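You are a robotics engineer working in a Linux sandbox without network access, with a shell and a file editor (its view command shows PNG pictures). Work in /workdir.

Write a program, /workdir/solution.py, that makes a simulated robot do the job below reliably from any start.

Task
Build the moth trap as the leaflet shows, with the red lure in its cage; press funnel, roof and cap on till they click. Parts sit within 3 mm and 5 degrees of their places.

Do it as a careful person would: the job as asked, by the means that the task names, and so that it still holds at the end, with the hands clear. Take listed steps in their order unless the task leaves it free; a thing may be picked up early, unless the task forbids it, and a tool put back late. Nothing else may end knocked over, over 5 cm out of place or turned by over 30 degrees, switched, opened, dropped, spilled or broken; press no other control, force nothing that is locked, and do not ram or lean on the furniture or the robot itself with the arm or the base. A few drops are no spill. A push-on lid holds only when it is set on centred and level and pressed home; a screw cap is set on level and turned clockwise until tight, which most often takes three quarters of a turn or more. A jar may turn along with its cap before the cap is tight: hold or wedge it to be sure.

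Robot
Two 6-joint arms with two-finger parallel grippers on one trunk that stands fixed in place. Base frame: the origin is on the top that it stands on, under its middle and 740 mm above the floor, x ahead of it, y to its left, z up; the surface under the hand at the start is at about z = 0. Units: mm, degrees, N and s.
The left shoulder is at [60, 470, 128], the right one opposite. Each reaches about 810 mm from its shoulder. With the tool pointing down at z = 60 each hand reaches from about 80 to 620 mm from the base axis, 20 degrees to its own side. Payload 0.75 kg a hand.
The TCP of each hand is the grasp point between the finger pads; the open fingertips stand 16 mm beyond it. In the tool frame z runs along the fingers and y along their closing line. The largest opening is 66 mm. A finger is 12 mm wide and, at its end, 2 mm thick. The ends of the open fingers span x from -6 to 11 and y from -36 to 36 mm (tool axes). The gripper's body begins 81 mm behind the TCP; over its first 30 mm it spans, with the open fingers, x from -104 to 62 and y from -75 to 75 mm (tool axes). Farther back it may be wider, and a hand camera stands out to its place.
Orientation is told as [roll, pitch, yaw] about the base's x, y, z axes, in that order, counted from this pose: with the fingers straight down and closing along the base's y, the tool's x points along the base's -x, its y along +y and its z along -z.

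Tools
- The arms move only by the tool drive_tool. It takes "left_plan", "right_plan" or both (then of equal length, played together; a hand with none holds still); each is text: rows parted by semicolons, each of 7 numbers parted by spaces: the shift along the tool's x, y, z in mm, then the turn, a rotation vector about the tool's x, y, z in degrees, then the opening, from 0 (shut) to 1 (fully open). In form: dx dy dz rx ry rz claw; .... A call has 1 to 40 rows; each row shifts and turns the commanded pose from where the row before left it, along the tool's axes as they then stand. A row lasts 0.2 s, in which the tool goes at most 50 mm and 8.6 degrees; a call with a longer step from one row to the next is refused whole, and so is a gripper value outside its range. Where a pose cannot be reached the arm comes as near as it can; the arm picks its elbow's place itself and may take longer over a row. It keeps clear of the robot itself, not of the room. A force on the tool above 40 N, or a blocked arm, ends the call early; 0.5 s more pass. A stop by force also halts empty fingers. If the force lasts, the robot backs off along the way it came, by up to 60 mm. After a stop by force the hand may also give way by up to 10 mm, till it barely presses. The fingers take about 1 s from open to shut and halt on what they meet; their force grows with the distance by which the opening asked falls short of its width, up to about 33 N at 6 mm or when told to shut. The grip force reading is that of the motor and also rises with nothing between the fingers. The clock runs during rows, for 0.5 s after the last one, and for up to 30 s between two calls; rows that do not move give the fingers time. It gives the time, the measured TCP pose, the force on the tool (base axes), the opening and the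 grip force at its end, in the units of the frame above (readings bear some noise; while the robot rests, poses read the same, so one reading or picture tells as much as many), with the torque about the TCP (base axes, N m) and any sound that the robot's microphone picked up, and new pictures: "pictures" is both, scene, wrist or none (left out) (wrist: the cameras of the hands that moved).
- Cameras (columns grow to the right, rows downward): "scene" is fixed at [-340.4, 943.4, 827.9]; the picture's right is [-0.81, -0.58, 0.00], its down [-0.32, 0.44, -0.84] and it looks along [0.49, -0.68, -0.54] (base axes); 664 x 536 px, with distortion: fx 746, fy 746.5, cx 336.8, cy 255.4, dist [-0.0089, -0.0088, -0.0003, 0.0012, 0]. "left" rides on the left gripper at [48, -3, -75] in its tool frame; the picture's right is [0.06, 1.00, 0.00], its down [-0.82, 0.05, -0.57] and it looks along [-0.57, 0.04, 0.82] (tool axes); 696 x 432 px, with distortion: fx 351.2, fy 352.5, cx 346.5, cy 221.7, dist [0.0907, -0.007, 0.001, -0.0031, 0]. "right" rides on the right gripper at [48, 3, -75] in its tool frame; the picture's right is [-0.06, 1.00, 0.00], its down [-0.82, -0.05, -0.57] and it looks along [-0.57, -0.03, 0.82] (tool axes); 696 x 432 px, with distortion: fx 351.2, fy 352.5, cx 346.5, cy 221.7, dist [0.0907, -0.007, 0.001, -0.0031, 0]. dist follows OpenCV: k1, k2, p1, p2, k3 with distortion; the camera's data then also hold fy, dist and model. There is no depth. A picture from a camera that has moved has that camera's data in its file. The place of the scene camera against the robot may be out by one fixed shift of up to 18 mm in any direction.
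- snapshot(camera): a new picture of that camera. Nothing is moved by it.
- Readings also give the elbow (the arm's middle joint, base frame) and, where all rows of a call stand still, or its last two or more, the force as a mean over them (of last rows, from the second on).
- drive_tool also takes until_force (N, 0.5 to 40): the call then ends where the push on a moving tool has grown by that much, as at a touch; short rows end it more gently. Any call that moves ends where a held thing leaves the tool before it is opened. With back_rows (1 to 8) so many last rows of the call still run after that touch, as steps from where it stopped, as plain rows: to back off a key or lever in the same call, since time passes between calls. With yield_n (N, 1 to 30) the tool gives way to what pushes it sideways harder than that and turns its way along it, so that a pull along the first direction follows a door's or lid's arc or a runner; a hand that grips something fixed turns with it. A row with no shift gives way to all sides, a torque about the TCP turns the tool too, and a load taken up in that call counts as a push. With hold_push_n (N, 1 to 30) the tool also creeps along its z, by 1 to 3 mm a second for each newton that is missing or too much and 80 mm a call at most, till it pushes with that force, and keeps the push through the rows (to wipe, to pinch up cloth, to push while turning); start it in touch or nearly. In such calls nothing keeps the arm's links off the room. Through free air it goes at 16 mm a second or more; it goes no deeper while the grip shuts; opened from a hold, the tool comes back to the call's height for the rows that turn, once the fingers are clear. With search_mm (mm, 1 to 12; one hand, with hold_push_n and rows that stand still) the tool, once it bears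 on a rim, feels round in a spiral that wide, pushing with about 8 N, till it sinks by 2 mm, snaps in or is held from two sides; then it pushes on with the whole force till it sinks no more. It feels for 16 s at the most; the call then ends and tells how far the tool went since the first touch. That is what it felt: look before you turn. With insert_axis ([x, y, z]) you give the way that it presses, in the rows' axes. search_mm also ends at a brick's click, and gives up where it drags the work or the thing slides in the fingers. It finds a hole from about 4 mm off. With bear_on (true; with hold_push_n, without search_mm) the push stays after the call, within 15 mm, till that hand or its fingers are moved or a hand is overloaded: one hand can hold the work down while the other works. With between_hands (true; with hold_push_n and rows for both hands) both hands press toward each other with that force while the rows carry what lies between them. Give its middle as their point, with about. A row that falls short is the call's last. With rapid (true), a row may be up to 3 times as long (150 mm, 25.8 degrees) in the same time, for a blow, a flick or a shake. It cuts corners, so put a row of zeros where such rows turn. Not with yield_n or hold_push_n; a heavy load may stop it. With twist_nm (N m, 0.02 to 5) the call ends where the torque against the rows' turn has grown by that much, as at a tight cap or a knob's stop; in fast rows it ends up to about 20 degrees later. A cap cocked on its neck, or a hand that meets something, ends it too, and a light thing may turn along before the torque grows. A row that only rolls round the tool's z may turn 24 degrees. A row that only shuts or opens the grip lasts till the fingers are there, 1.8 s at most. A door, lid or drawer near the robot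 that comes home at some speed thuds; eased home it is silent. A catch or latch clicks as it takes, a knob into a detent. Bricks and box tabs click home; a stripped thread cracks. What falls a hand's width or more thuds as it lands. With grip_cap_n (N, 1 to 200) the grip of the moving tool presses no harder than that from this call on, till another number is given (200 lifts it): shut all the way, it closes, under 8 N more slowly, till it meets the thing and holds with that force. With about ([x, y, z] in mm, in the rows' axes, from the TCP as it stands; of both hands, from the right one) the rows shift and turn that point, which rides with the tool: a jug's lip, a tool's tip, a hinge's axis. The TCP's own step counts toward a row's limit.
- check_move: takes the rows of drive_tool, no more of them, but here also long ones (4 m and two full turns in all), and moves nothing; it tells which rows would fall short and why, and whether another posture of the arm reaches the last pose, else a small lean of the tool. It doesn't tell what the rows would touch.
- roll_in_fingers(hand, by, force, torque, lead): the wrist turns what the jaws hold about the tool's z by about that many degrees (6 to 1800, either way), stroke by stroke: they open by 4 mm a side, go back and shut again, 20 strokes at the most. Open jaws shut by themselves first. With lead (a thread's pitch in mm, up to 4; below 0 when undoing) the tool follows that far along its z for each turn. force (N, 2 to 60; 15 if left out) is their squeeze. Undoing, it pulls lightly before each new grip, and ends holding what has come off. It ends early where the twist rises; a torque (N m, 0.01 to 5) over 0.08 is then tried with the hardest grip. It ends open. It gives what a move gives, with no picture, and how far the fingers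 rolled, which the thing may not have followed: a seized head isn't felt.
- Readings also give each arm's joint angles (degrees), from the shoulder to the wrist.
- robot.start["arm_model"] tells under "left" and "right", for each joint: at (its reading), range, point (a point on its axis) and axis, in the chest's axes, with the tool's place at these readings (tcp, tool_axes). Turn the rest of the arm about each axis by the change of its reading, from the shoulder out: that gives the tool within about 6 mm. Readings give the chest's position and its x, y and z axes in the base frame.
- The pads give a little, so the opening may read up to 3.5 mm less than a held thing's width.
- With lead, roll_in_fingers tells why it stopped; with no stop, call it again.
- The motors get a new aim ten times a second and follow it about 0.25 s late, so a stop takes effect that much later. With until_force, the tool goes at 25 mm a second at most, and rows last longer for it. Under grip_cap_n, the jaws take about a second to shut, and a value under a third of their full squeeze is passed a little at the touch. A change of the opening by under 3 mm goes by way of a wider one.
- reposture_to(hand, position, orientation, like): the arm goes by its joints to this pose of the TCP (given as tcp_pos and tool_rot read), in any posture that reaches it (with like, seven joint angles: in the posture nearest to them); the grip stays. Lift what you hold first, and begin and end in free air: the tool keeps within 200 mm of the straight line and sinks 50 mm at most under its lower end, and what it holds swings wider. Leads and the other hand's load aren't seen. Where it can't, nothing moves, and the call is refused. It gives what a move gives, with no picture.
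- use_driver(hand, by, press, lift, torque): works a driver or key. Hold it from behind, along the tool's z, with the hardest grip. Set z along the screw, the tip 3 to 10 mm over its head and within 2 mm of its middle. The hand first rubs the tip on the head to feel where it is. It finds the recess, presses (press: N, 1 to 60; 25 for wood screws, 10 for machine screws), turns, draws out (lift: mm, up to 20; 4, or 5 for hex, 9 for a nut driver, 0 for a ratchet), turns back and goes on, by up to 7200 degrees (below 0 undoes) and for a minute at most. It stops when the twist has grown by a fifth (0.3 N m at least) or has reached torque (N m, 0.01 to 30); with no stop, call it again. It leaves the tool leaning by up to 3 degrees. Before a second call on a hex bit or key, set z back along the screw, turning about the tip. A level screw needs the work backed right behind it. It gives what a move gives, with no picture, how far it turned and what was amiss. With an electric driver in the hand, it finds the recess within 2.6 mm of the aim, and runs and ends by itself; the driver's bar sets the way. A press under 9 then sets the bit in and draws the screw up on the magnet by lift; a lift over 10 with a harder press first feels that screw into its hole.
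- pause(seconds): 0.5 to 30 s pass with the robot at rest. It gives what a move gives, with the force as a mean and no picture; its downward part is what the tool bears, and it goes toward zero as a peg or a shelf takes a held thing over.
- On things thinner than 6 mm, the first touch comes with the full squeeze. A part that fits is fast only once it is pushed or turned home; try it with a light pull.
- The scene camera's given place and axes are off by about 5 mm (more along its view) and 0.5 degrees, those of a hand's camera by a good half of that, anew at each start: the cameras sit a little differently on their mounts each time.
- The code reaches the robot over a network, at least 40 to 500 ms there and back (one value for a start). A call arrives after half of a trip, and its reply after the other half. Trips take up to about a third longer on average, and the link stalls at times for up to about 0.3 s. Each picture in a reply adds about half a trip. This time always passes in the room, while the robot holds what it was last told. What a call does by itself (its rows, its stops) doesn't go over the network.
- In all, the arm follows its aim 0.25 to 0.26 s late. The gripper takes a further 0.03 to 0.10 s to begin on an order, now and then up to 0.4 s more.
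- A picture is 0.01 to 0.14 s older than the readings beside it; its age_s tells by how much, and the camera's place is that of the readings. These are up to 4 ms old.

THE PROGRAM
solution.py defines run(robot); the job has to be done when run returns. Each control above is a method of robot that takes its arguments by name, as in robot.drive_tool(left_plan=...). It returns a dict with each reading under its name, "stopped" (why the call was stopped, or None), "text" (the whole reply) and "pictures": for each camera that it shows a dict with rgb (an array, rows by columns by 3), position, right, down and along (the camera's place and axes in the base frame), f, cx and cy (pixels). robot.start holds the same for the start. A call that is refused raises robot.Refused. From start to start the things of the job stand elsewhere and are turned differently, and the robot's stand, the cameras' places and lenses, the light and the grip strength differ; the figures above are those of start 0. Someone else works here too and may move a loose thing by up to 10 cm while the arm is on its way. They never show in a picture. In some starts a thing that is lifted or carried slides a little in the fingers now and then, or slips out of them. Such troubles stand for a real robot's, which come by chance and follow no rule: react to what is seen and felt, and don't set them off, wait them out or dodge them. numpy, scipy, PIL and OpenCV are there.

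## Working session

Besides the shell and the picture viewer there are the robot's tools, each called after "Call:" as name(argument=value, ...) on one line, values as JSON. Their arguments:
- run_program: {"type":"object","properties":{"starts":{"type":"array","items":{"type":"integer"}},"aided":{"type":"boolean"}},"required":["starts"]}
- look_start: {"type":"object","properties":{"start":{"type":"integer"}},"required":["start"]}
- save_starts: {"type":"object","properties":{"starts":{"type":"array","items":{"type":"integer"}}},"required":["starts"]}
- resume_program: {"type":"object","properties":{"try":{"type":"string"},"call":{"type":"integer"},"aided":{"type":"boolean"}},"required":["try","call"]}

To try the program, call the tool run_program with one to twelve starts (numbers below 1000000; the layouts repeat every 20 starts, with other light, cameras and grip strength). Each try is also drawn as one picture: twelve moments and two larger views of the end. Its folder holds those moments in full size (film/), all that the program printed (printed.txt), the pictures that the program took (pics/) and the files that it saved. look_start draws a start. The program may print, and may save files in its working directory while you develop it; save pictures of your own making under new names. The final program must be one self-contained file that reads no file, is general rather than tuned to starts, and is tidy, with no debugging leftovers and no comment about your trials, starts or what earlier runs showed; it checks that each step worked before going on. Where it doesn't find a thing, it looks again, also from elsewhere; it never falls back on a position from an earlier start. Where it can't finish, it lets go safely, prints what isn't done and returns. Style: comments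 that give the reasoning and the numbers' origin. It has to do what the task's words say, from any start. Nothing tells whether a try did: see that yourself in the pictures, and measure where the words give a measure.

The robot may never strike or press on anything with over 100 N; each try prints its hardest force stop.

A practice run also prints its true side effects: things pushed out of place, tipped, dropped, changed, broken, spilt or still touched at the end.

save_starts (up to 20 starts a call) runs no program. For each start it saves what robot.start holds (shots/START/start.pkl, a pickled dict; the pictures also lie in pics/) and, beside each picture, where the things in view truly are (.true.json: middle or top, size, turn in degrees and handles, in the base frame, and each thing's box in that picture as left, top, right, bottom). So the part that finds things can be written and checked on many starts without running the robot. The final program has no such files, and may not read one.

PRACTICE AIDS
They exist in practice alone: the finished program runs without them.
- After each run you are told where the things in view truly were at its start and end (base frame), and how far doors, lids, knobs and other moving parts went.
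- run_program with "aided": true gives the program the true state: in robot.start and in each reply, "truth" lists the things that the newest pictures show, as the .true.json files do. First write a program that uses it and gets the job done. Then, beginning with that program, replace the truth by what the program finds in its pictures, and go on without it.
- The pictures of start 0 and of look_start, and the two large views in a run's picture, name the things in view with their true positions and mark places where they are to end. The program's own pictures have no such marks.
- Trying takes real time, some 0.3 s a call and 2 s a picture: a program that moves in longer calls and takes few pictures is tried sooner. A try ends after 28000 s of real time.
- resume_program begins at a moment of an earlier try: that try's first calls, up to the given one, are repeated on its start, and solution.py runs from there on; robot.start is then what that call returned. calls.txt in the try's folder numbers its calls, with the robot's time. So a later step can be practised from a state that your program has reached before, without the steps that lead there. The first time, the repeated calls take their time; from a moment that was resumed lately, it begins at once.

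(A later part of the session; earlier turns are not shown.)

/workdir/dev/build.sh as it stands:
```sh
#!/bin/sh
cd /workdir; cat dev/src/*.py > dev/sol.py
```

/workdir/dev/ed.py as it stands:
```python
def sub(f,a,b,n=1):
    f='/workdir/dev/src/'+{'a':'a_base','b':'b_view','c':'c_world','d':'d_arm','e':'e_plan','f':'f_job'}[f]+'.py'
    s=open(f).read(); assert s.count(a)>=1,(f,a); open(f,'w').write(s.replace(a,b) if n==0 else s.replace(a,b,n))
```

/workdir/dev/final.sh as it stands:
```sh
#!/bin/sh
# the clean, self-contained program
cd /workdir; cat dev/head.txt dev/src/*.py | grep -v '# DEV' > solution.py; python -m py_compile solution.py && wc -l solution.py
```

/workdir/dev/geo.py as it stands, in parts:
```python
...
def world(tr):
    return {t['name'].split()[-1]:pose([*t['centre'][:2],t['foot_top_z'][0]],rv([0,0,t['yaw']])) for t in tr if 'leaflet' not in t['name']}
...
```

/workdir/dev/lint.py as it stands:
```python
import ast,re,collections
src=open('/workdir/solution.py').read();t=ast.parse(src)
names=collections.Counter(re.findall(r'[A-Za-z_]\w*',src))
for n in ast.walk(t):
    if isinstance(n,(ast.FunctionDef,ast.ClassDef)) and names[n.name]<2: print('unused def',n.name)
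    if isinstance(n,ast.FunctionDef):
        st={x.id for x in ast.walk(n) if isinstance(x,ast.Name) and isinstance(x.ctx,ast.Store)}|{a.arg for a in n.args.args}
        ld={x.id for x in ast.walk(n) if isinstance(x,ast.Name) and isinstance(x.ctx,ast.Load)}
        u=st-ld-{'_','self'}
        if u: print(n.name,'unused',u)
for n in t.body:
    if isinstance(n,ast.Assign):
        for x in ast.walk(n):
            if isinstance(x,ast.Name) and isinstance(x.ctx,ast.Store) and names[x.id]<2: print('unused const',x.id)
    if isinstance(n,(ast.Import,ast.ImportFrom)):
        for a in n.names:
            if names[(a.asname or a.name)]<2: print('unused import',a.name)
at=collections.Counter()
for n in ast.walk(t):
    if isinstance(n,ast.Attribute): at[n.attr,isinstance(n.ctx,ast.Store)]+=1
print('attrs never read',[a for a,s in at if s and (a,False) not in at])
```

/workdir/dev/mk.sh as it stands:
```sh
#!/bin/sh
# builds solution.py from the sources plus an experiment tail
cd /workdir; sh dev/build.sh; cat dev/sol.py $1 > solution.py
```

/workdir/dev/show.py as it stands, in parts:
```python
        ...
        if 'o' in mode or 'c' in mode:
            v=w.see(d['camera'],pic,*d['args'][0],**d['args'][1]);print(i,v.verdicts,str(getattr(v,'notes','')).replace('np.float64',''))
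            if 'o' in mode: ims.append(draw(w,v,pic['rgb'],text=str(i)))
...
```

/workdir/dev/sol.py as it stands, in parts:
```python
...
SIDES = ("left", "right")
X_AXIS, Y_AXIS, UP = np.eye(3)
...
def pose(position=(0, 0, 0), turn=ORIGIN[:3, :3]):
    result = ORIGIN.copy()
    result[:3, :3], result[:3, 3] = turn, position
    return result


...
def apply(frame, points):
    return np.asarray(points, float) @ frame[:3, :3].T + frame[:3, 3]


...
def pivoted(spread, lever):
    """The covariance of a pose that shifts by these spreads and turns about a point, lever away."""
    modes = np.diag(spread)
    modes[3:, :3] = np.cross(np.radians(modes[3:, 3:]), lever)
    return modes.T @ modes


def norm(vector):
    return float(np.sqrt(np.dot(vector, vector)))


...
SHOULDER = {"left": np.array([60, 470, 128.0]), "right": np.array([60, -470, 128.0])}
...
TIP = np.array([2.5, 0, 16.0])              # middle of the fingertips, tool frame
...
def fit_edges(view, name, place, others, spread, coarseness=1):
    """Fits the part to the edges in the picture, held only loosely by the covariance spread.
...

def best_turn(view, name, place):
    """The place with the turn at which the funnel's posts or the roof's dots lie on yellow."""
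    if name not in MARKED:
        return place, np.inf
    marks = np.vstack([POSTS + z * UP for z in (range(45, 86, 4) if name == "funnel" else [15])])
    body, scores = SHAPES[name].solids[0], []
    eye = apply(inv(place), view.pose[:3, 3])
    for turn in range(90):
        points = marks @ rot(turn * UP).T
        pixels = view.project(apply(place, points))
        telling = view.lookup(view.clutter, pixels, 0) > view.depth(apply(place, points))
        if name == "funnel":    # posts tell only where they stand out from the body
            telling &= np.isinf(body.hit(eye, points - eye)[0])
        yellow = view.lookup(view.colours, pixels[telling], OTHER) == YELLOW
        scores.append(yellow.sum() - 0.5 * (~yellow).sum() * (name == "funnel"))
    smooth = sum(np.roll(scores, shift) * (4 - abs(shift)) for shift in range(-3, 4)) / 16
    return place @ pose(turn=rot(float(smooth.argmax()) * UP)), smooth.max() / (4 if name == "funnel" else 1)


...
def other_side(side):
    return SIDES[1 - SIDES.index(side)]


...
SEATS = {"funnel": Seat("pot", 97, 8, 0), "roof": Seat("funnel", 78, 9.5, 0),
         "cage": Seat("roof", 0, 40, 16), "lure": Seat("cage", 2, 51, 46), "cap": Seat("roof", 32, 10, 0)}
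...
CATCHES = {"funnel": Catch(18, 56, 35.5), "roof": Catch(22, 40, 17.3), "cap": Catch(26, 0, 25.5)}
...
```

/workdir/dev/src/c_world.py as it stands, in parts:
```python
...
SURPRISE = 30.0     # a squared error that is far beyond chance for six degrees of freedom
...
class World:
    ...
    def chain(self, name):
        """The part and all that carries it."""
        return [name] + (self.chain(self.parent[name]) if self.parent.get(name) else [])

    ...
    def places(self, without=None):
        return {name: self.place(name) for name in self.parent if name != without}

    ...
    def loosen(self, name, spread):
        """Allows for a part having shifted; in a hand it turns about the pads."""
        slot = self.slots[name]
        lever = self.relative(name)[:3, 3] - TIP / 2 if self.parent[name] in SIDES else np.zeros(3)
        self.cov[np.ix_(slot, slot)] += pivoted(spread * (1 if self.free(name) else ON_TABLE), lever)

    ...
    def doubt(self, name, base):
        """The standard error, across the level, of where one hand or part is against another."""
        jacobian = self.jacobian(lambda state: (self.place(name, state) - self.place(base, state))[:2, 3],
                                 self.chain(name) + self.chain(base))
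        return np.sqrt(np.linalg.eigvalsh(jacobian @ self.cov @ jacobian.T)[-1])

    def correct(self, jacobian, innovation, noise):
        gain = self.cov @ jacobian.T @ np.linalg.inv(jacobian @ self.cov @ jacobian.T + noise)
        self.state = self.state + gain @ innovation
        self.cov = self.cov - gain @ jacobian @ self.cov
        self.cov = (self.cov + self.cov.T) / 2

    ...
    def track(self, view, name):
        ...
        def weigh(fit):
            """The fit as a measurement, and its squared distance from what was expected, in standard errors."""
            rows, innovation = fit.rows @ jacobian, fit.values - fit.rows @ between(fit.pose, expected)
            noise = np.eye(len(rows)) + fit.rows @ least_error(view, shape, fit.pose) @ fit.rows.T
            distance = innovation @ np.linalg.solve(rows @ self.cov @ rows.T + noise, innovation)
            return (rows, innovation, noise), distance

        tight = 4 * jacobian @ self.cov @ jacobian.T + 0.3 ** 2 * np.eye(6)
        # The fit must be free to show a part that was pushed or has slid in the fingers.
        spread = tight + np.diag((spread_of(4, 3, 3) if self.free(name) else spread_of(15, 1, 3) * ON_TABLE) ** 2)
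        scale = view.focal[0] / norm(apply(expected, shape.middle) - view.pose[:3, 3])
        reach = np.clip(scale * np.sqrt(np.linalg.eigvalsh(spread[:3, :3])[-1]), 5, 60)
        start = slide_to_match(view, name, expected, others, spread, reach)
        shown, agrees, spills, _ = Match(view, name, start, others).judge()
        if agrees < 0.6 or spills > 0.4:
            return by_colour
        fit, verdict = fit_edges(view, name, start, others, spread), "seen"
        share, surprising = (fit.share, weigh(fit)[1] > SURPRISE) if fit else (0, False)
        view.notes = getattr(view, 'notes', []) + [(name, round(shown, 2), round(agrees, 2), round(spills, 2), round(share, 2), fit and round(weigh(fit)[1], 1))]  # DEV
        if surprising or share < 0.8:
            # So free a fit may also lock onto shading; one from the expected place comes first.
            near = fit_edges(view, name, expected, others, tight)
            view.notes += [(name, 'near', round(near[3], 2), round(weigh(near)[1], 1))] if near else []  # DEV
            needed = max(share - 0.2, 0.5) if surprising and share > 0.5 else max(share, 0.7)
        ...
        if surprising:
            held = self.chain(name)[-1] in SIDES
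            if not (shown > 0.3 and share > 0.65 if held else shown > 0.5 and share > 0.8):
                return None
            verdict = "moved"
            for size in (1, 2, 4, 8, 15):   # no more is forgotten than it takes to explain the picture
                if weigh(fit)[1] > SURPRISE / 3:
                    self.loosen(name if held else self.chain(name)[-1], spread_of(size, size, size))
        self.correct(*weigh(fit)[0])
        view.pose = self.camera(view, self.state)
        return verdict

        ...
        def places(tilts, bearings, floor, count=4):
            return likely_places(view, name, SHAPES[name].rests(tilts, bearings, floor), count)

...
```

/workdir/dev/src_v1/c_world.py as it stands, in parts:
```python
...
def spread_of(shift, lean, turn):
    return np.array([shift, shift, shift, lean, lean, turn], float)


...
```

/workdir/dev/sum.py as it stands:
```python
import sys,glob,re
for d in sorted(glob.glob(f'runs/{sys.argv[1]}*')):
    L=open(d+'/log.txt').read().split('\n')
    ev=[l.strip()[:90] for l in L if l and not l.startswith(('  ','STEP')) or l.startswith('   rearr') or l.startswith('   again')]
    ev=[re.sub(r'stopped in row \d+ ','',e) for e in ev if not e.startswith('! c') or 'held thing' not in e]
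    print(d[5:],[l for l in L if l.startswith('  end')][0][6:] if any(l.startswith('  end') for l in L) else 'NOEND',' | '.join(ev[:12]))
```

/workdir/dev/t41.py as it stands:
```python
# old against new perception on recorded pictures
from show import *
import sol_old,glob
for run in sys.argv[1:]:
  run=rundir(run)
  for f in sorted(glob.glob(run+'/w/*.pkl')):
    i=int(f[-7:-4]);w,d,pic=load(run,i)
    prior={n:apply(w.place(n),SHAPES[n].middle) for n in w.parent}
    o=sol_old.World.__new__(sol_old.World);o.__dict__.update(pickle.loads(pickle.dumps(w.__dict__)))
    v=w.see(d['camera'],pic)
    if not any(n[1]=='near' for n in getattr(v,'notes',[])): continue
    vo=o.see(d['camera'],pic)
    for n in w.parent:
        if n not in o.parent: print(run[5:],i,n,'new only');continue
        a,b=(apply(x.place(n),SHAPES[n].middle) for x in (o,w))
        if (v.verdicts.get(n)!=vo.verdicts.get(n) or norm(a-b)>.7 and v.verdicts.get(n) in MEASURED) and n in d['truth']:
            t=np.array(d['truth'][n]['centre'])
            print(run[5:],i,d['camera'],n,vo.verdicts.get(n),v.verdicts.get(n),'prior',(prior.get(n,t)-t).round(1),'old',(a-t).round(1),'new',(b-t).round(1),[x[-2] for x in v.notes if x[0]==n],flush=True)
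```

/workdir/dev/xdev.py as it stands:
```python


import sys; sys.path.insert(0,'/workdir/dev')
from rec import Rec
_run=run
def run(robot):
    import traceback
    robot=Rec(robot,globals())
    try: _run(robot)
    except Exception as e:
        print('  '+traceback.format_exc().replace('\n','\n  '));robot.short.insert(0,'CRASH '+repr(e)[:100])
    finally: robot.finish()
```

View /workdir/dev/v/a.png

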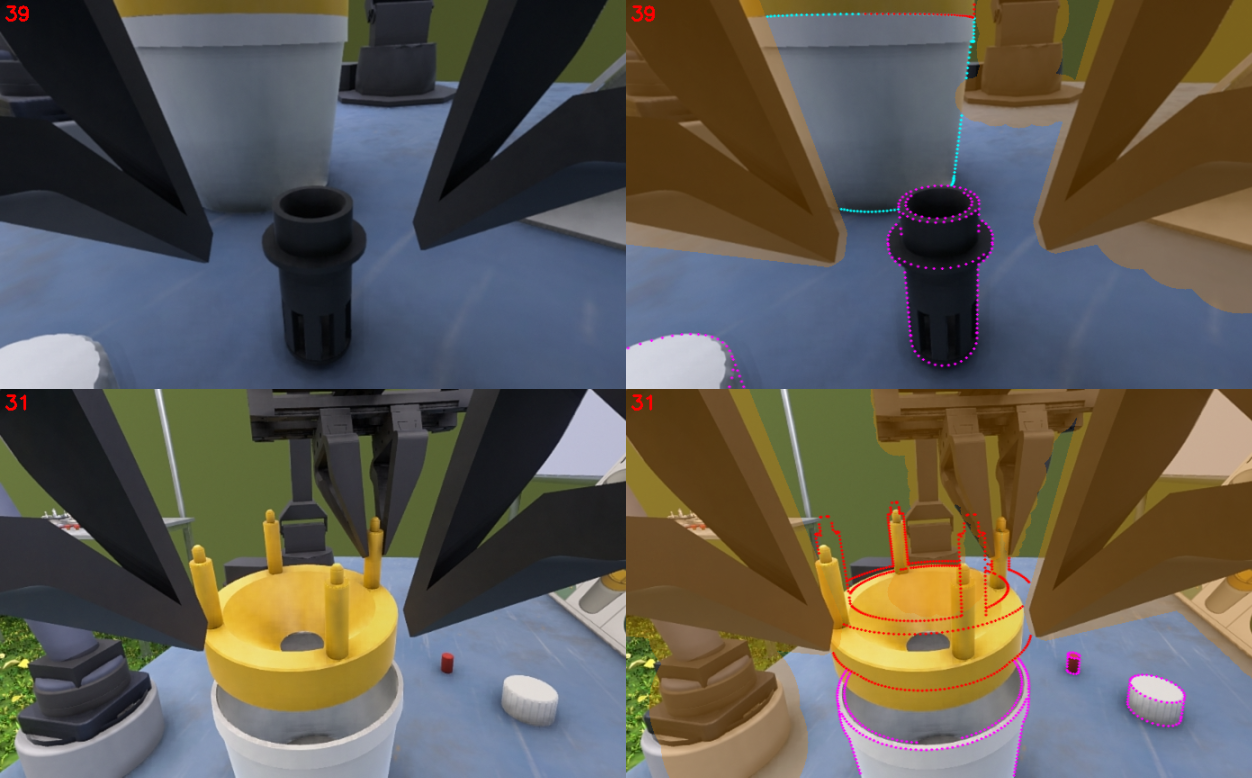

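```bash
cd /workdir/dev; python - <<'EOF'
from ed import sub
s=open('src/c_world.py').read()
a=s.index('''        if agrees < 0.6 or spills > 0.4:
            return by_colour''')
b=s.index('        self.correct(*weigh(fit)[0])')
new='''        fit = fit_edges(view, name, start, others, spread) if agrees > 0.6 and spills < 0.4 else None
        root, verdict = self.chain(name)[-1], "seen"
        if root in SIDES and share_of(fit) < 0.8 and agrees > 0.6:     # it may have swung far about the pads
            swung = spread + pivoted(spread_of(0, 12, 12), start[:3, 3] - apply(self.place(root), TIP / 2))
            wide = fit_from_afar(view, name, start, others, swung)
            view.notes = getattr(view, 'notes', []) + [(name, 'wide', round(share_of(fit), 2), round(share_of(wide), 2), 0)]  # DEV
            fit = wide if share_of(wide) > 0.8 else fit
        share, surprising = share_of(fit), fit and weigh(fit)[1] > SURPRISE
        view.notes = getattr(view, 'notes', []) + [(name, round(shown, 2), round(agrees, 2), round(spills, 2), round(share, 2), fit and round(weigh(fit)[1], 1))]  # DEV
        if (surprising or share < 0.8) and by_colour != "gone":
            # So free a fit may also lock onto shading; one from the expected place comes first.
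            near = fit_edges(view, name, expected, others, tight)
            view.notes += [(name, 'near', round(near[3], 2), round(weigh(near)[1], 1))] if near else []  # DEV
            needed = max(share - 0.2, 0.5) if surprising and share > 0.5 else max(share, 0.7)
            if share_of(near) > needed and weigh(near)[1] < SURPRISE:
                fit, share, surprising = near, near.share, False
        if share < 0.5:
            return by_colour
        if surprising:
            if not (shown > 0.3 and share > 0.65 if root in SIDES else shown > 0.5 and share > 0.8):
                return None
            verdict = "moved"
            for size in (1, 2, 4, 8, 15):   # no more is forgotten than it takes to explain the picture
                if weigh(fit)[1] > SURPRISE / 3:
                    self.loosen(name if root in SIDES else root, spread_of(size, size, size))
'''
open('src/c_world.py','w').write(s[:a]+new+s[b:])
sub('b','''def best_turn(view, name, place):''','''def share_of(fit):
    return fit.share if fit else 0


def fit_from_afar(view, name, place, others, spread):
    """Fits coarsely first, then finely."""
    for coarseness in (3, 2, 1):
        fit = fit_edges(view, name, place, others, spread, coarseness)
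        if fit is None:
            break
        place = fit.pose
    return fit


def best_turn(view, name, place):''')
EOF
sh build.sh; sed -i "s/if not any(n\[1\]=='near' for/if not any(n[1] in ('near','wide') for/; s/\[x\[-2\] for x in v.notes if x\[0\]==n\]/[(x[1][0] if isinstance(x[1],str) else '',x[-2]) for x in v.notes if x[0]==n]/" t41.py
cd ..; export OMP_NUM_THREADS=1; python dev/show.py runs/051_start81 "[30,31]" 2 0.9 o | sed 's/np.float64//g'| cut -c1-500;  python dev/show.py runs/051_start77 "[39]" 2 0.9 o | cut -c1-500; (python dev/t41.py 051_start77 051_start81 051_start73 051_start76 050_start68 034_start334 034_start335 049_start67 051_start82 | sed 's/np.float64//g' | cut -c1-190 > dev/v/t41.txt &) 
```

```text
30 {'pot': 'hidden', 'funnel': 'moved', 'roof': 'hidden', 'cap': 'hidden', 'cage': 'hidden', 'lure': 'hidden'} [('funnel', 'wide', (0.56), (0.86), 0), ('funnel', (0.51), (0.93), (0.11), (0.86), (87.7)), ('funnel', 'near', (0.23), (57.7))]
31 {'pot': 'seen', 'funnel': 'moved', 'roof': 'hidden', 'cap': 'seen', 'cage': 'hidden', 'lure': 'seen'} [('pot', (0.59), (0.69), (0.06), 0, None), ('pot', 'near', (0.71), (4.4)), ('funnel', 'wide', (0.59), (0.92), 0), ('funnel', (0.94), (0.94), (0.05), (0.92), (69.6)), ('funnel', 'near', (0.23), (3.0)), ('cap', (1.0), (1.0), (0.01), (0.96), (3.5)), ('lure', (1.0), (0.96), (0.0), (1.0), (1.0))]
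39 {'pot': 'seen', 'funnel': 'seen', 'roof': 'hidden', 'cap': 'seen', 'cage': 'seen', 'lure': 'hidden'} [('pot', (0.86), (1.0), (0.62), 0, None), ('pot', 'near', (0.77), (2.8)), ('funnel', (0.16), (0.95), (0.0), 0, None), ('funnel', 'near', (1.0), (3.9)), ('cap', (0.36), (1.0), (0.01), (0.97), (2.5)), ('cage', (1.0), (0.94), (0.04), (0.72), (1.4)), ('cage', 'near', (0.73), (1.0))]
```

```bash
cd /workdir/dev; python - <<'EOF'
from ed import sub
sub('f','''        guided tells that the hand took it into its opening and, if it clicks, through its click.
        That is proof enough unless the pictures speak against it.
        """''','''        guided tells that the hand took it into its opening and, if it clicks, through its click.
        That is proof enough unless the pictures speak against it. But a catch takes only in its seat,
        so a click without a pop outweighs them.
        """''')
sub('f','''        fitted = guided and shows is not False or shows and name not in CATCHES
''','''        if name in CATCHES:
            fitted = guided and (shows is not False or "pop" not in arm.heard)
        else:
            fitted = guided if shows is None else shows
''')
sub('f','''        return "pot" not in world.lost and world.doubt(name, seat.base) < 1.5
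''','''        return "pot" not in world.lost and world.doubt(name, seat.base) < 3     # dipping finds the rest
''')
sub('e','''        total += grasp.cost
        places[name] = places[SEATS[name].base] @ pose(SEATS[name].height * UP)
''','''        places[name] = places[SEATS[name].base] @ pose(SEATS[name].height * UP)
        # Near the end of its reach of 810 mm, the other hand gets no close view of the seat.
        total += grasp.cost + max(norm(places[name][:3, 3] - SHOULDER[other_side(grasp.side)]) - 760, 0) / 40
''')
EOF
sleep 570; cat v/t41.txt
```

```text
(no output)
```

```bash
cd /workdir/dev; sleep 300; pgrep -f t41.py; cat v/t41.txt
```

```text
051_start77 39 right pot there seen prior [ 7.5 -1.9 -0.4] old [ 7.8 -2.4 -0.4] new [ 7.5 -2.1 -0.4] [('', 0), ('n', (0.77))]
051_start77 39 right funnel None seen prior [ 7.5 -1.9 -0. ] old [ 7.8 -2.4 -0.1] new [ 7.5 -2.1 -0.1] [('', 0), ('n', (1.0))]
051_start77 43 right roof seen seen prior [ 7.7 -1.2  0.1] old [ 8.3 -0.5  0.1] new [ 7.7 -1.   0.1] [('', (0.71)), ('n', (0.81))]
051_start81 24 left cage None seen prior [-5.   2.  -0.5] old [-5.1  2.1 -0.5] new [-5.   1.9 -0.5] [('', 0), ('n', (0.95))]
051_start81 25 left cage None seen prior [-5.1  2.1 -0.5] old [-5.2  2.2 -0.5] new [-5.2  2.1 -0.5] [('', 0), ('n', (0.94))]
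051_start81 26 left cage None seen prior [-5.2  2.2 -0.5] old [-5.1  2.2 -0.5] new [-5.   2.2 -0.5] [('', 0), ('n', (0.92))]
051_start81 30 left funnel None moved prior [ 0.2 -2.2 13.9] old [ 0.2 -2.2 13.9] new [-2.3  1.4  0.3] [('w', (0.86)), ('', (0.86)), ('n', (0.23))]
051_start81 31 right pot None seen prior [-3.8  1.  -0.5] old [-3.9  1.  -0.5] new [-3.9  0.4 -0.5] [('', 0), ('n', (0.71))]
051_start81 31 right funnel moved moved prior [ 0.4 -1.9 14.5] old [-3.1 -0.2  2.1] new [-3.1  0.1  1.3] [('w', (0.92)), ('', (0.92)), ('n', (0.23))]
051_start81 51 left funnel None seen prior [-4.   0.9 -0.1] old [-4.   1.  -0.1] new [-4.   1.  -0.2] [('', 0), ('n', (0.96))]
051_start73 3 right pot moved seen prior [-8.  -0.7 -0.5] old [-19.4  -3.   -0.5] new [-9.9 -3.7 -0.5] [('', (0.5)), ('n', (0.82))]
051_start73 3 right cage None hidden prior [-9.4 -0.3 -0.5] old [-9.4 -0.3 -0.5] new [-11.3  -3.1  -0.5] []
051_start73 7 left pot seen seen prior [-1.9 -0.9 -0.5] old [-3.9  0.3 -0.5] new [-3.  -0.2 -0.5] [('', (0.73)), ('n', (0.8))]
051_start76 2 right pot seen seen prior [-3.4 -2.4 -0.5] old [ 1.5  1.  -0.5] new [ 1.2  1.8 -0.5] [('', (0.68)), ('n', (0.77))]
051_start76 2 right roof moved moved prior [-6.9 -0.4  0. ] old [ 0.8 -5.6  0. ] new [ 3.4 -8.2  0. ] [('', (0.95))]
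051_start76 2 right cap moved moved prior [0. 0. 0.] old [ 2.4 -4.9 -0.3] new [ 4.6 -5.6 -0.3] [('', (0.99))]
050_start68 26 left pot there seen prior [-5.3 -1.4 -0.5] old [-5.3 -1.4 -0.5] new [-5.2 -1.4 -0.5] [('', (0.39)), ('n', (0.72))]
050_start68 57 right funnel None seen prior [-4.8  0.  -0.1] old [-4.9  0.1 -0.1] new [-4.9 -0.2 -0.2] [('', 0), ('n', (1.0))]
050_start68 59 right funnel None seen prior [-4.9  0.2 -0.1] old [-4.9  0.2 -0.1] new [-4.8  0.  -0.2] [('', 0), ('n', (1.0))]
050_start68 72 left lure seen seen prior [-2.7 -1.4 -0.4] old [-2.1 -0.8 -0.4] new [-2.3 -1.8 -0.4] [('', (1.0))]
050_start68 82 scene lure moved seen prior [-7.8 -7.7  3.6] old [-4.6 -2.1 -0.6] new [-7.7 -7.3  3.6] [('', (0.65)), ('n', (0.65))]
050_start68 93 left lure seen seen prior [-5.1 -1.2 -2.3] old [-2.1 -0.6 -1.1] new [-2.3 -0.4 -1.8] [('', (0.71)), ('n', (0.8))]
050_start68 95 right funnel None seen prior [-4.5 -0.3 -0.1] old [-4.5 -0.2 -0.1] new [-4.6 -0.2 -0.1] [('', (0.47)), ('n', (1.0))]
050_start68 96 right pot None seen prior [-4.3  0.1 -0.4] old [-4.3  0.1 -0.4] new [-4.6 -0.1 -0.4] [('', 0), ('n', (0.74))]
050_start68 97 right pot there seen prior [-4.3  0.1 -0.4] old [-4.4  0.  -0.4] new [-4.5 -0.2 -0.4] [('', (0.24)), ('n', (0.82))]
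   REVERSED cap
   REVERSED cap
050_start68 115 left cage None seen prior [-4.   0.7 -0.5] old [-4.   1.  -0.5] new [-4.   1.  -0.5] [('', 0), ('n', (0.86))]
034_start334 0 scene cap moved moved prior [0. 0. 0.] old [12.6 24.8 -0.2] new [13.4 24.8 -0.2] [('', (1.0))]
034_start334 0 scene lure moved moved prior [0. 0. 0.] old [13.1 29.  -0.4] new [13.8 29.  -0.4] [('', (1.0))]
034_start334 44 right roof seen seen prior [ 1.3 -0.1 -0. ] old [ 2.2 -2.   0. ] new [ 1.3 -0.1 -0. ] [('w', (0.87)), ('', (0.87))]
034_start334 50 left funnel None seen prior [ 0.8  1.  -0.2] old [ 0.9  1.  -0.2] new [ 0.7  1.2 -0.2] [('', (0.48)), ('n', (0.75))]
034_start335 18 right lure None seen prior [-0.9  2.1 -0.4] old [-0.5  2.3 -0.4] new [-0.4  2.3 -0.4] [('', 0), ('n', (1.0))]
034_start335 30 right roof seen seen prior [1.1 0.  0.3] old [-0.6 -0.3 -0.1] new [2.8 1.  0.4] [('w', (0.95)), ('', (0.95))]
034_start335 36 right roof seen seen prior [ 1.5 -1.  -0.6] old [ 1.2 -2.2 -1. ] new [ 2.4  1.3 -0.6] [('w', (0.84)), ('', (0.84))]
034_start335 37 right roof seen seen prior [ 1.1 -1.4 -0.5] old [ 1.2 -0.7 -0.4] new [ 0.5  2.3 -0.2] [('w', (0.81)), ('', (0.81))]
034_start335 56 left pot None seen prior [ 0.1  2.8 -0.4] old [ 0.1  2.8 -0.4] new [ 0.2  2.8 -0.4] [('', 0), ('n', (1.0))]
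049_start67 3 right roof seen seen prior [-8.9 -4.7  0. ] old [-5.6 -2.8  0. ] new [-6.3 -2.5  0. ] [('', (0.93))]
049_start67 3 right lure seen seen prior [-3.3  0.6 -0.4] old [-5.  -0.9 -0.4] new [-5.6  0.3 -0.4] [('', (1.0))]
049_start67 3 right cage moved moved prior [0. 0. 0.] old [-4.7 -1.5 -0.5] new [-5.5 -0.8 -0.5] [('', (0.78)), ('n', (0.78))]
049_start67 8 left cap there seen prior [-4.2 -0.8 -0.3] old [-4.5 -0.1 -0.3] new [-4.5  0.1 -0.2] [('', 0), ('n', (0.89))]
049_start67 16 left pot seen seen prior [-4.2 -2.4 -0.7] old [-4.8 -1.6 -0.1] new [-3.6 -3.8 -1.4] [('w', (0.81)), ('', (0.81))]
051_start82 40 right cage seen seen prior [-2.   2.4 -0.6] old [-1.6  2.8 -0.6] new [-2.2  2.  -1. ] [('w', (0.82)), ('', (0.82))]
```

```bash
cd /workdir; sh dev/final.sh; awk 'length>120{print FNR": "$0}' solution.py; python dev/lint.py; sh dev/mk.sh dev/xdev.py; python -m py_compile solution.py && echo ok
```

```text
2252 solution.py
unused def run
attrs never read []
ok
```

Call:
run_program(starts=[79,72,83,84,85,86,87,88,89,90,91,93], aided=true)

```text
start 79: the program ran to its end; ended at 469 s after 215 calls; force stops 0; side effects: none; picture: runs/052_start79/film.png
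truly, at the start (base frame, mm): trap pot middle [327.0, 105.0, 53.0], turned -1.0 degrees; lure cage middle [267.0, -13.0, 27.0], turned -159.0 degrees; moth lure middle [283.0, -61.0, 11.0], turned 58.0 degrees; trap funnel middle [342.0, 357.0, 44.0], turned 48.0 degrees; trap roof middle [500.0, -311.0, 20.0], turned -85.0 degrees; trap cap middle [183.0, -119.0, 13.0], turned -76.0 degrees; trap leaflet middle [600.0, 301.0, 133.0], turned -94.0 degrees
truly, at the end (base frame, mm): trap pot middle [330.0, 108.0, 53.0], turned 0.0 degrees; trap funnel middle [330.0, 108.0, 141.0], turned 8.0 degrees; trap roof middle [330.0, 108.0, 195.0], turned -82.0 degrees; trap cap middle [330.0, 108.0, 220.0], turned -52.0 degrees
[c215] The trap is built.

start 72: the program ran to its end; ended at 587 s after 255 calls; force stops 0; side effects: none; picture: runs/052_start72/film.png
truly, at the start (base frame, mm): trap pot middle [368.0, 396.0, 53.0], turned -60.0 degrees; lure cage middle [265.0, 201.0, 27.0], turned 148.0 degrees; moth lure middle [275.0, -13.0, 11.0], turned 49.0 degrees; trap funnel middle [81.0, 248.0, 44.0], turned 109.0 degrees; trap roof middle [484.0, -55.0, 20.0], turned 123.0 degrees; trap cap middle [180.0, 106.0, 13.0], turned 174.0 degrees; trap leaflet middle [600.0, 392.0, 133.0], turned -91.0 degrees
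truly, at the end (base frame, mm): trap pot middle [154.0, -22.0, 53.0], turned -123.0 degrees; trap funnel middle [154.0, -22.0, 141.0], turned 124.0 degrees; trap roof middle [154.0, -22.0, 195.0], turned 124.0 degrees; trap cap middle [154.0, -22.0, 220.0], turned 163.0 degrees
[c255] The trap is built.

start 83: the program ran to its end; ended at 414 s after 208 calls; force stops 0; side effects: none; picture: runs/052_start83/film.png
truly, at the start (base frame, mm): trap pot middle [103.0, 143.0, 53.0], turned -11.0 degrees; lure cage middle [377.0, 104.0, 27.0], turned 26.0 degrees; moth lure middle [351.0, -56.0, 11.0], turned -100.0 degrees; trap funnel middle [323.0, 358.0, 44.0], turned -77.0 degrees; trap roof middle [393.0, -280.0, 20.0], turned 132.0 degrees; trap cap middle [278.0, 2.0, 13.0], turned -3.0 degrees
truly, at the end (base frame, mm): trap pot middle [102.0, 141.0, 53.0], turned -10.0 degrees; trap funnel middle [102.0, 141.0, 141.0], turned -138.0 degrees; trap roof middle [102.0, 141.0, 195.0], turned -138.0 degrees; trap cap middle [102.0, 141.0, 220.0], turned -15.0 degrees
[c208] The trap is built.

start 84: the program ran to its end; ended at 543 s after 241 calls; force stops 0; side effects: none; picture: runs/052_start84/film.png
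truly, at the start (base frame, mm): trap pot middle [159.0, 134.0, 53.0], turned 8.0 degrees; lure cage middle [221.0, -49.0, 27.0], turned -54.0 degrees; moth lure middle [376.0, 37.0, 11.0], turned -32.0 degrees; trap funnel middle [237.0, 340.0, 44.0], turned 120.0 degrees; trap roof middle [309.0, -203.0, 20.0], turned 144.0 degrees; trap cap middle [309.0, 171.0, 13.0], turned -166.0 degrees; trap leaflet middle [551.0, 349.0, 133.0], turned -88.0 degrees
truly, at the end (base frame, mm): trap pot middle [158.0, 136.0, 53.0], turned 7.0 degrees; trap funnel middle [158.0, 136.0, 141.0], turned 76.0 degrees; trap roof middle [158.0, 136.0, 195.0], turned 165.0 degrees; trap cap middle [158.0, 136.0, 220.0], turned 113.0 degrees; trap leaflet middle [551.0, 349.0, 133.0], turned -88.0 degrees
[c241] The trap is built.

start 85: the program ran to its end; ended at 421 s after 235 calls; force stops 0; side effects: none; picture: runs/052_start85/film.png
truly, at the start (base frame, mm): trap pot middle [194.0, 127.0, 53.0], turned 70.0 degrees; lure cage middle [432.0, -29.0, 27.0], turned -79.0 degrees; moth lure middle [314.0, 143.0, 11.0], turned 113.0 degrees; trap funnel middle [259.0, 355.0, 44.0], turned 166.0 degrees; trap roof middle [321.0, -245.0, 20.0], turned 94.0 degrees; trap cap middle [73.0, -84.0, 13.0], turned 130.0 degrees; trap leaflet middle [513.0, 324.0, 133.0], turned -96.0 degrees
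truly, at the end (base frame, mm): trap pot middle [254.0, -5.0, 53.0], turned 58.0 degrees; trap funnel middle [254.0, -5.0, 141.0], turned 131.0 degrees; trap roof middle [254.0, -5.0, 195.0], turned 131.0 degrees; trap cap middle [254.0, -5.0, 220.0], turned 76.0 degrees; trap leaflet middle [513.0, 324.0, 133.0], turned -96.0 degrees
[c235] The trap is built.

start 86: the program ran to its end; ended at 392 s after 214 calls; force stops 0; side effects: none; picture: runs/052_start86/film.png
truly, at the start (base frame, mm): trap pot middle [349.0, 143.0, 53.0], turned -110.0 degrees; lure cage middle [198.0, 143.0, 27.0], turned 45.0 degrees; moth lure middle [16.0, 117.0, 11.0], turned 51.0 degrees; trap funnel middle [272.0, 391.0, 44.0], turned 127.0 degrees; trap roof middle [259.0, -247.0, 20.0], turned -27.0 degrees; trap cap middle [205.0, -32.0, 13.0], turned -6.0 degrees; trap leaflet middle [567.0, 374.0, 133.0], turned -90.0 degrees
truly, at the end (base frame, mm): trap pot middle [347.0, 140.0, 53.0], turned -110.0 degrees; trap funnel middle [347.0, 140.0, 141.0], turned 92.0 degrees; trap roof middle [347.0, 140.0, 195.0], turned 2.0 degrees; trap cap middle [347.0, 140.0, 220.0], turned 17.0 degrees
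[c214] The trap is built.

start 87: the program ran to its end; ended at 578 s after 304 calls; force stops 0; side effects: none; picture: runs/052_start87/film.png
truly, at the start (base frame, mm): trap pot middle [345.0, 126.0, 53.0], turned 100.0 degrees; lure cage middle [281.0, -82.0, 27.0], turned -41.0 degrees; moth lure middle [173.0, 120.0, 11.0], turned -80.0 degrees; trap funnel middle [376.0, 349.0, 44.0], turned -114.0 degrees; trap roof middle [428.0, -105.0, 20.0], turned -129.0 degrees; trap cap middle [490.0, 113.0, 13.0], turned 178.0 degrees
truly, at the end (base frame, mm): trap pot middle [304.0, 59.0, 53.0], turned 84.0 degrees; trap funnel middle [304.0, 59.0, 141.0], turned -161.0 degrees; trap roof middle [304.0, 59.0, 195.0], turned -161.0 degrees; trap cap middle [304.0, 59.0, 220.0], turned 161.0 degrees
[c88] Trouble: the roof slipped out of the fingers.
[c144] Trouble: the cage slipped out of the fingers.
[c304] The trap is built.

start 88: the program ran to its end; ended at 404 s after 190 calls; force stops 0; side effects: none; picture: runs/052_start88/film.png
truly, at the start (base frame, mm): trap pot middle [157.0, 47.0, 53.0], turned 106.0 degrees; lure cage middle [111.0, -193.0, 27.0], turned 136.0 degrees; moth lure middle [386.0, 92.0, 11.0], turned -18.0 degrees; trap funnel middle [219.0, 245.0, 44.0], turned -69.0 degrees; trap roof middle [303.0, -225.0, 20.0], turned -103.0 degrees; trap cap middle [286.0, 21.0, 13.0], turned 99.0 degrees; trap leaflet middle [546.0, 188.0, 133.0], turned -86.0 degrees
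truly, at the end (base frame, mm): trap pot middle [155.0, 46.0, 53.0], turned 106.0 degrees; trap funnel middle [155.0, 46.0, 141.0], turned -98.0 degrees; trap roof middle [155.0, 46.0, 195.0], turned -98.0 degrees; trap cap middle [155.0, 46.0, 220.0], turned 44.0 degrees
[c190] The trap is built.

start 89: the program ran to its end; ended at 422 s after 216 calls; force stops 0; side effects: none; picture: runs/052_start89/film.png
truly, at the start (base frame, mm): trap pot middle [405.0, 82.0, 53.0], turned -109.0 degrees; lure cage middle [175.0, -187.0, 27.0], turned 36.0 degrees; moth lure middle [272.0, 33.0, 11.0], turned -96.0 degrees; trap funnel middle [297.0, 339.0, 44.0], turned 2.0 degrees; trap roof middle [466.0, -220.0, 20.0], turned -77.0 degrees; trap cap middle [379.0, -47.0, 13.0], turned 101.0 degrees; trap leaflet middle [609.0, 316.0, 133.0], turned -88.0 degrees
truly, at the end (base frame, mm): trap pot middle [160.0, 18.0, 53.0], turned -126.0 degrees; trap funnel middle [160.0, 18.0, 141.0], turned -42.0 degrees; trap roof middle [160.0, 18.0, 195.0], turned -42.0 degrees; trap cap middle [160.0, 18.0, 220.0], turned 91.0 degrees
[c216] The trap is built.

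start 90: the program ran to its end; ended at 527 s after 250 calls; force stops 0; side effects: none; picture: runs/052_start90/film.png
truly, at the start (base frame, mm): trap pot middle [193.0, 132.0, 53.0], turned 84.0 degrees; lure cage middle [143.0, 7.0, 27.0], turned -148.0 degrees; moth lure middle [151.0, 232.0, 11.0], turned 0.0 degrees; trap funnel middle [3.0, 261.0, 44.0], turned -100.0 degrees; trap roof middle [125.0, -169.0, 20.0], turned -124.0 degrees; trap cap middle [316.0, 92.0, 13.0], turned -30.0 degrees; trap leaflet middle [453.0, 400.0, 133.0], turned -88.0 degrees
truly, at the end (base frame, mm): trap pot middle [405.0, -54.0, 53.0], turned 51.0 degrees; trap funnel middle [405.0, -54.0, 141.0], turned 9.0 degrees; trap roof middle [405.0, -54.0, 195.0], turned -171.0 degrees; trap cap middle [405.0, -54.0, 220.0], turned -2.0 degrees; trap leaflet middle [453.0, 400.0, 133.0], turned -88.0 degrees
[c132] Trouble: the cage slipped out of the fingers.
[c250] The trap is built.

start 91: the program ran to its end; ended at 393 s after 210 calls; force stops 0; side effects: none; picture: runs/052_start91/film.png
truly, at the start (base frame, mm): trap pot middle [204.0, 45.0, 53.0], turned 180.0 degrees; lure cage middle [287.0, -85.0, 27.0], turned -91.0 degrees; moth lure middle [162.0, 188.0, 11.0], turned -169.0 degrees; trap funnel middle [175.0, 284.0, 44.0], turned 85.0 degrees; trap roof middle [161.0, -214.0, 20.0], turned -166.0 degrees; trap cap middle [403.0, 11.0, 13.0], turned -79.0 degrees; trap leaflet middle [551.0, 287.0, 133.0], turned -93.0 degrees
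truly, at the end (base frame, mm): trap pot middle [204.0, 48.0, 53.0], turned 179.0 degrees; trap funnel middle [204.0, 48.0, 141.0], turned 44.0 degrees; trap roof middle [204.0, 48.0, 195.0], turned -136.0 degrees; trap cap middle [204.0, 48.0, 220.0], turned -59.0 degrees; trap leaflet middle [551.0, 287.0, 133.0], turned -93.0 degrees
[c210] The trap is built.

start 93: the program ran to its end; ended at 446 s after 248 calls; force stops 0; side effects: none; picture: runs/052_start93/film.png
truly, at the start (base frame, mm): trap pot middle [318.0, -2.0, 53.0], turned 59.0 degrees; lure cage middle [133.0, 53.0, 27.0], turned -137.0 degrees; moth lure middle [109.0, -44.0, 11.0], turned 82.0 degrees; trap funnel middle [-53.0, 182.0, 44.0], turned 8.0 degrees; trap roof middle [39.0, -181.0, 20.0], turned -118.0 degrees; trap cap middle [226.0, -242.0, 13.0], turned 33.0 degrees; trap leaflet middle [329.0, 379.0, 133.0], turned -93.0 degrees
truly, at the end (base frame, mm): trap pot middle [316.0, -3.0, 53.0], turned 59.0 degrees; trap funnel middle [316.0, -3.0, 141.0], turned 69.0 degrees; trap roof middle [316.0, -3.0, 195.0], turned -111.0 degrees; trap cap middle [316.0, -3.0, 220.0], turned 30.0 degrees; trap leaflet middle [329.0, 379.0, 133.0], turned -93.0 degrees
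[c78] Trouble: the roof slipped out of the fingers.
[c170] Trouble: the lure slipped out of the fingers.
[c248] The trap is built.
```

```bash
cd /workdir; python dev/sum.py 052
```

```text
052_start72  77 pictures, 700 s real, 91 s cpu rearrange pot 24.1 10.9 [160. -20.  -0.] [0. 0. 1.] | again [ 0.1  0.1 -0.1 -0.5  0.1 -0. ] | The trap is built.
052_start79  61 pictures, 542 s real, 63 s cpu The trap is built.
052_start83  61 pictures, 485 s real, 49 s cpu The trap is built.
052_start84  70 pictures, 631 s real, 82 s cpu The trap is built.
052_start85  69 pictures, 524 s real, 64 s cpu rearrange pot inf 5.6 [260.   0.  -0.] [0. 0. 1.] | The trap is built.
052_start86  60 pictures, 471 s real, 53 s cpu The trap is built.
052_start87  90 pictures, 751 s real, 117 s cpu rearrange pot 11.8 7.7 [300.  60.  -0.] [0. 0. 1.] | Trouble: the roof slipped out of the fingers. | Trouble: the cage slipped out of the fingers. | rearrange cage inf 2.7 [ 260. -200.   -0.] [0. 0. 1.] | rearrange cage inf 2.7 [ 200. -200.   -0.] [0. 0. 1.] | rearrange cage inf 6.1 [ 278.6 -181.4   11.2] [-0.7 -0.7  0.1] | The trap is built.
052_start88  59 pictures, 506 s real, 62 s cpu The trap is built.
052_start89  67 pictures, 552 s real, 70 s cpu rearrange pot 15.9 7.6 [160.  20.  -0.] [0. 0. 1.] | The trap is built.
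052_start90  73 pictures, 624 s real, 80 s cpu rearrange pot 18.6 10.7 [400. -60.  -0.] [0. 0. 1.] | Trouble: the cage slipped out of the fingers. | The trap is built.
052_start91  62 pictures, 496 s real, 63 s cpu The trap is built.
052_start93  74 pictures, 536 s real, 58 s cpu Trouble: the roof slipped out of the fingers. | Trouble: the lure slipped out of the fingers. | The trap is built.
```

```bash
cd /workdir; cat > dev/near.py <<'EOF'
import sys,glob,re
for d in sorted(sum((glob.glob(f'runs/{a}*') for a in sys.argv[1:]),[])):
    L=open(d+'/log.txt').read().split('\n');out=[];step='';plans={};aims={};F={}
    for i,l in enumerate(L):
        t=l.split()
        if l.startswith('STEP'): step=t[1]
        if l.startswith('   plan'): plans[t[1]]=plans.get(t[1],0)+1
        if l.startswith('   aim'): aims[step]=aims.get(step,0)+1
        if l.startswith('   doubt') and float(t[1])>1: out.append(f'{step}:doubt{t[1]}')
        if l.startswith('   press') and 'snap' in l: F[step]=re.findall(r'\[([^\]]*)\]',l)[1].split(',')[2].strip()
        if l.startswith('   seated'):
            v=[float(x) for x in re.findall(r'\[([^\]]*)\]',l)[0].split()]
            if t[1] not in('seen','moved'): out.append(f'{step}:seat-{t[1]}')
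            elif max(map(abs,v[:3]))>2.2 or max(map(abs,v[3:5]))>3.5: out.append(f'{step}:seat{v[:5]}')
        if l.startswith('   red') and float(t[1])<.2: out.append(f'red{t[1]}')
        if l.startswith('   grip False'): out.append(f'{step}:gripFalse')
        if 'pop' in l and l.lstrip().startswith('!'): out.append('POP')
        if l.startswith(('BUG','   REV','   mend','   again')): out.append(t[0])
    print(d[5:],'plans',{k:v for k,v in plans.items() if v>1} or '','aims',{k:v for k,v in aims.items() if v>1} or '','F',*F.values(),'|',*out[:14])
EOF
python dev/near.py 051 052; grep -B12 -A3 "   again" runs/052_start72/log.txt | cut -c1-130; echo; awk '/STEP cage/{n++} n>=2' runs/052_start87/log.txt | grep -v settle | head -40 | cut -c1-130
```

```text
051_start71 plans  aims  F 0.9 -0.6 10.3 | red0.17
051_start72 plans {'funnel': 2, 'cap': 2} aims  F 2.1 3.8 9.0 | lure:doubt1.06 cap:doubt1.49 cap:doubt1.51 cap:doubt1.96 again cap:doubt2.22 again cap:doubt2.39 again cap:doubt2.51 again cap:doubt1.48 cap:doubt1.5
051_start73 plans  aims  F 0.9 4.1 8.3 |
051_start74 plans  aims  F 0.4 -2.5 11.7 |
051_start75 plans {'roof': 2} aims  F -1.4 1.7 8.0 |
051_start76 plans  aims  F 1.0 0.1 12.4 |
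051_start77 plans {'funnel': 2} aims {'cage': 2} F 2.8 3.8 10.6 |
051_start78 plans  aims  F 3.3 1.3 9.5 |
051_start79 plans {'funnel': 3} aims  F -0.7 | funnel:seat[-4.9, -1.2, 0.4, -0.0, 0.1] funnel:seat[-4.2, -1.0, 0.0, 0.1, 0.3] funnel:seat[-5.3, -1.3, 0.5, -0.3, 0.1] funnel:seat[-5.0, -0.7, -0.0, -0.3, 0.1] funnel:seat[-4.9, -1.7, 0.2, -0.3, 0.0] funnel:doubt1.73 again
051_start80 plans {'cage': 6} aims  F 1.6 -1.7 11.0 | red0.18
051_start81 plans {'pot': 2, 'funnel': 2} aims  F 2.4 3.9 9.5 | :gripFalse
051_start82 plans {'cage': 2} aims  F 2.1 -0.1 13.0 |
052_start72 plans {'lure': 2, 'cap': 2} aims  F 2.4 -0.8 9.0 | cap:doubt2.35 again
052_start79 plans  aims {'cage': 2} F 3.5 3.1 9.1 |
052_start83 plans  aims  F 4.4 3.3 11.2 |
052_start84 plans {'cage': 2} aims {'cage': 2} F -0.9 1.0 11.1 | cap:seat-hidden
052_start85 plans {'pot': 2} aims  F 3.4 -1.8 11.3 |
052_start86 plans  aims  F 3.1 4.5 10.7 |
052_start87 plans {'roof': 2, 'cage': 6} aims  F 2.2 3.0 10.6 |
052_start88 plans  aims  F 2.2 1.9 10.1 |
052_start89 plans {'roof': 2} aims  F 1.9 5.5 11.8 |
052_start90 plans {'cage': 2} aims  F 2.1 2.2 8.5 |
052_start91 plans {'funnel': 2} aims  F 2.9 0.3 12.4 |
052_start93 plans {'roof': 2, 'lure': 2} aims  F 3.8 0.1 8.5 |
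  #62 c204 t471 left pot:t(6,1,-0) funnel:s(6,1,-0) cap:s(5,1,-0)
   plan cap (0.4, 'left', 20, 0, 66.0)
  #63 c206 t474 left pot:s(6,1,-0) funnel:s(6,1,-0) cap:s(5,1,-0)
   settle 0 [-1.1 -0.8  1.   0.   0.1 -0.3] 1.2
  #64 c208 t478 left pot:t(6,1,-0) cap:s(5,1,-0)
   settle 0 [-1.6 -0.4 -0.1  0.1  0.2 -0.3] 1.6
  #65 c210 t481 left pot:t(6,1,-0) cap:s(5,1,-0)
   settle 3 [-0.6  0.4 -0.2  0.2  0.3  0.4] -0.9
   grip True [ 0.6 -0.4  0.2 -0.2 -0.3 -0.4] -0.9
  #66 c218 t492 left pot:m(15,-22,-0) cap:s(5,1,-1)
  #67 c220 t500 left cap:s(5,0,0) cage:g(15,-23,-0)
   doubt 2.35 [   9.5   -0.3   22.9  -99.6 -128.2   18.7]
   again [ 0.1  0.1 -0.1 -0.5  0.1 -0. ]
  #68 c222 t508 scene cap:s(4,1,1) cage:m(6,0,-0)
  #69 c224 t516 left roof:s(6,2,0) cap:s(5,0,-0) cage:s(5,1,-0)
  #70 c226 t521 right roof:s(6,1,0) cap:m(8,-5,5) cage:s(6,0,-0)

STEP cage
  #48 c149 t274 scene pot:s(-2,1,-0) funnel:s(-2,1,-0) roof:s(-2,1,-0) cage:m(-3,-1,0) lure:s(-2,0,-0)
  #49 c151 t281 right pot:t(-2,1,-0) funnel:s(-2,1,-0) cap:s(-1,-1,-0) cage:s(-3,-1,0)
   plan cage None
   rearrange cage inf 2.7 [ 260. -200.   -0.] [0. 0. 1.]
  #50 c153 t306 right pot:t(-2,1,-0) funnel:s(-2,0,-0) cap:s(-1,-1,-0) cage:s(-3,-1,0)
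   plan cage None
   rearrange cage inf 2.7 [ 200. -200.   -0.] [0. 0. 1.]
  #51 c155 t308 right pot:t(-2,1,-0) funnel:s(-2,0,-0) cap:s(-1,-1,-0) cage:s(-2,-1,0)
   plan cage None
   rearrange cage inf 6.1 [ 278.6 -181.4   11.2] [-0.7 -0.7  0.1]
  #52 c157 t311 right pot:t(-2,1,-0) funnel:s(-2,0,-0) roof:s(-2,0,-0) cap:s(-1,-1,-0) cage:s(-2,-1,0)
   plan cage (np.float64(8.8), 'right', 30, 84, 66.0)
  #53 c160 t323 right pot:s(-2,1,-0) cage:s(-2,-1,0)
  #54 c162 t326 right pot:g(-2,1,-0) cage:s(-2,-1,0)
  #55 c164 t328 right cage:s(-2,-1,0)
   grip True [ 0.  -0.1 -1.7 -0.2 -0.   0.1] -1.7
  #56 c171 t337 right pot:g(-2,1,-0) cage:s(-2,-0,-1)
  #57 c172 t337 right pot:g(-2,1,-0) cage:s(-2,-0,-1)
  #58 c175 t354 right cage:s(-2,1,-0)
   put 3 [-0.  -0.6  0.9 -0.5  0.3 -0.2] 7.5
  #59 c183 t364 right cage:s(-2,-0,0)
  #60 c185 t369 right pot:t(-2,0,-0) funnel:s(-2,0,-0) cap:s(-1,-1,-0) cage:s(-2,-0,0)
   plan cage (6.1, 'right', 20, 84, 66.0)
  #61 c187 t372 right cap:s(-1,-1,-0) cage:s(-2,0,0)
  #62 c189 t375 right cap:s(-1,-1,-0) cage:s(-2,1,0)
  #63 c191 t377 right cage:s(-2,1,0)
   grip True [ 0.6 -0.2 -0.  -0.3 -0.  -0.3] 1.4
  #64 c196 t383 right cage:s(-2,-0,1)
  #65 c199 t397 right roof:s(-2,0,-0) cage:s(-1,0,1)
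  #66 c201 t402 left roof:s(-2,0,-0) cap:s(-1,-1,-0) cage:s(-2,-0,-0)
   doubt 0.37 [-33.7   2.5  30.  154.2   2.2  83.7]
  #67 c203 t405 right roof:s(-2,0,-0) cap:s(-1,-1,-0) cage:m(-2,1,-5)
  #68 c204 t405 left roof:s(-2,0,-0) cap:s(-1,-1,-0) cage:m(0,-1,-1)
  #69 c206 t409 left roof:s(-2,0,-0) cap:s(-1,-1,-0) cage:s(-1,-1,-1)
  #70 c208 t416 left roof:s(-2,0,-0) cage:s(-2,0,-1)
   doubt 0.39 [-34.1   2.8  30.2 152.7   3.2  83.5]
   aim 2 0.41 -6.0
   dip 5.5 2.2 [1.5 1.9] 3.1 
   dip 7.5 2.3 [1.8 2.2] 4.3 
```

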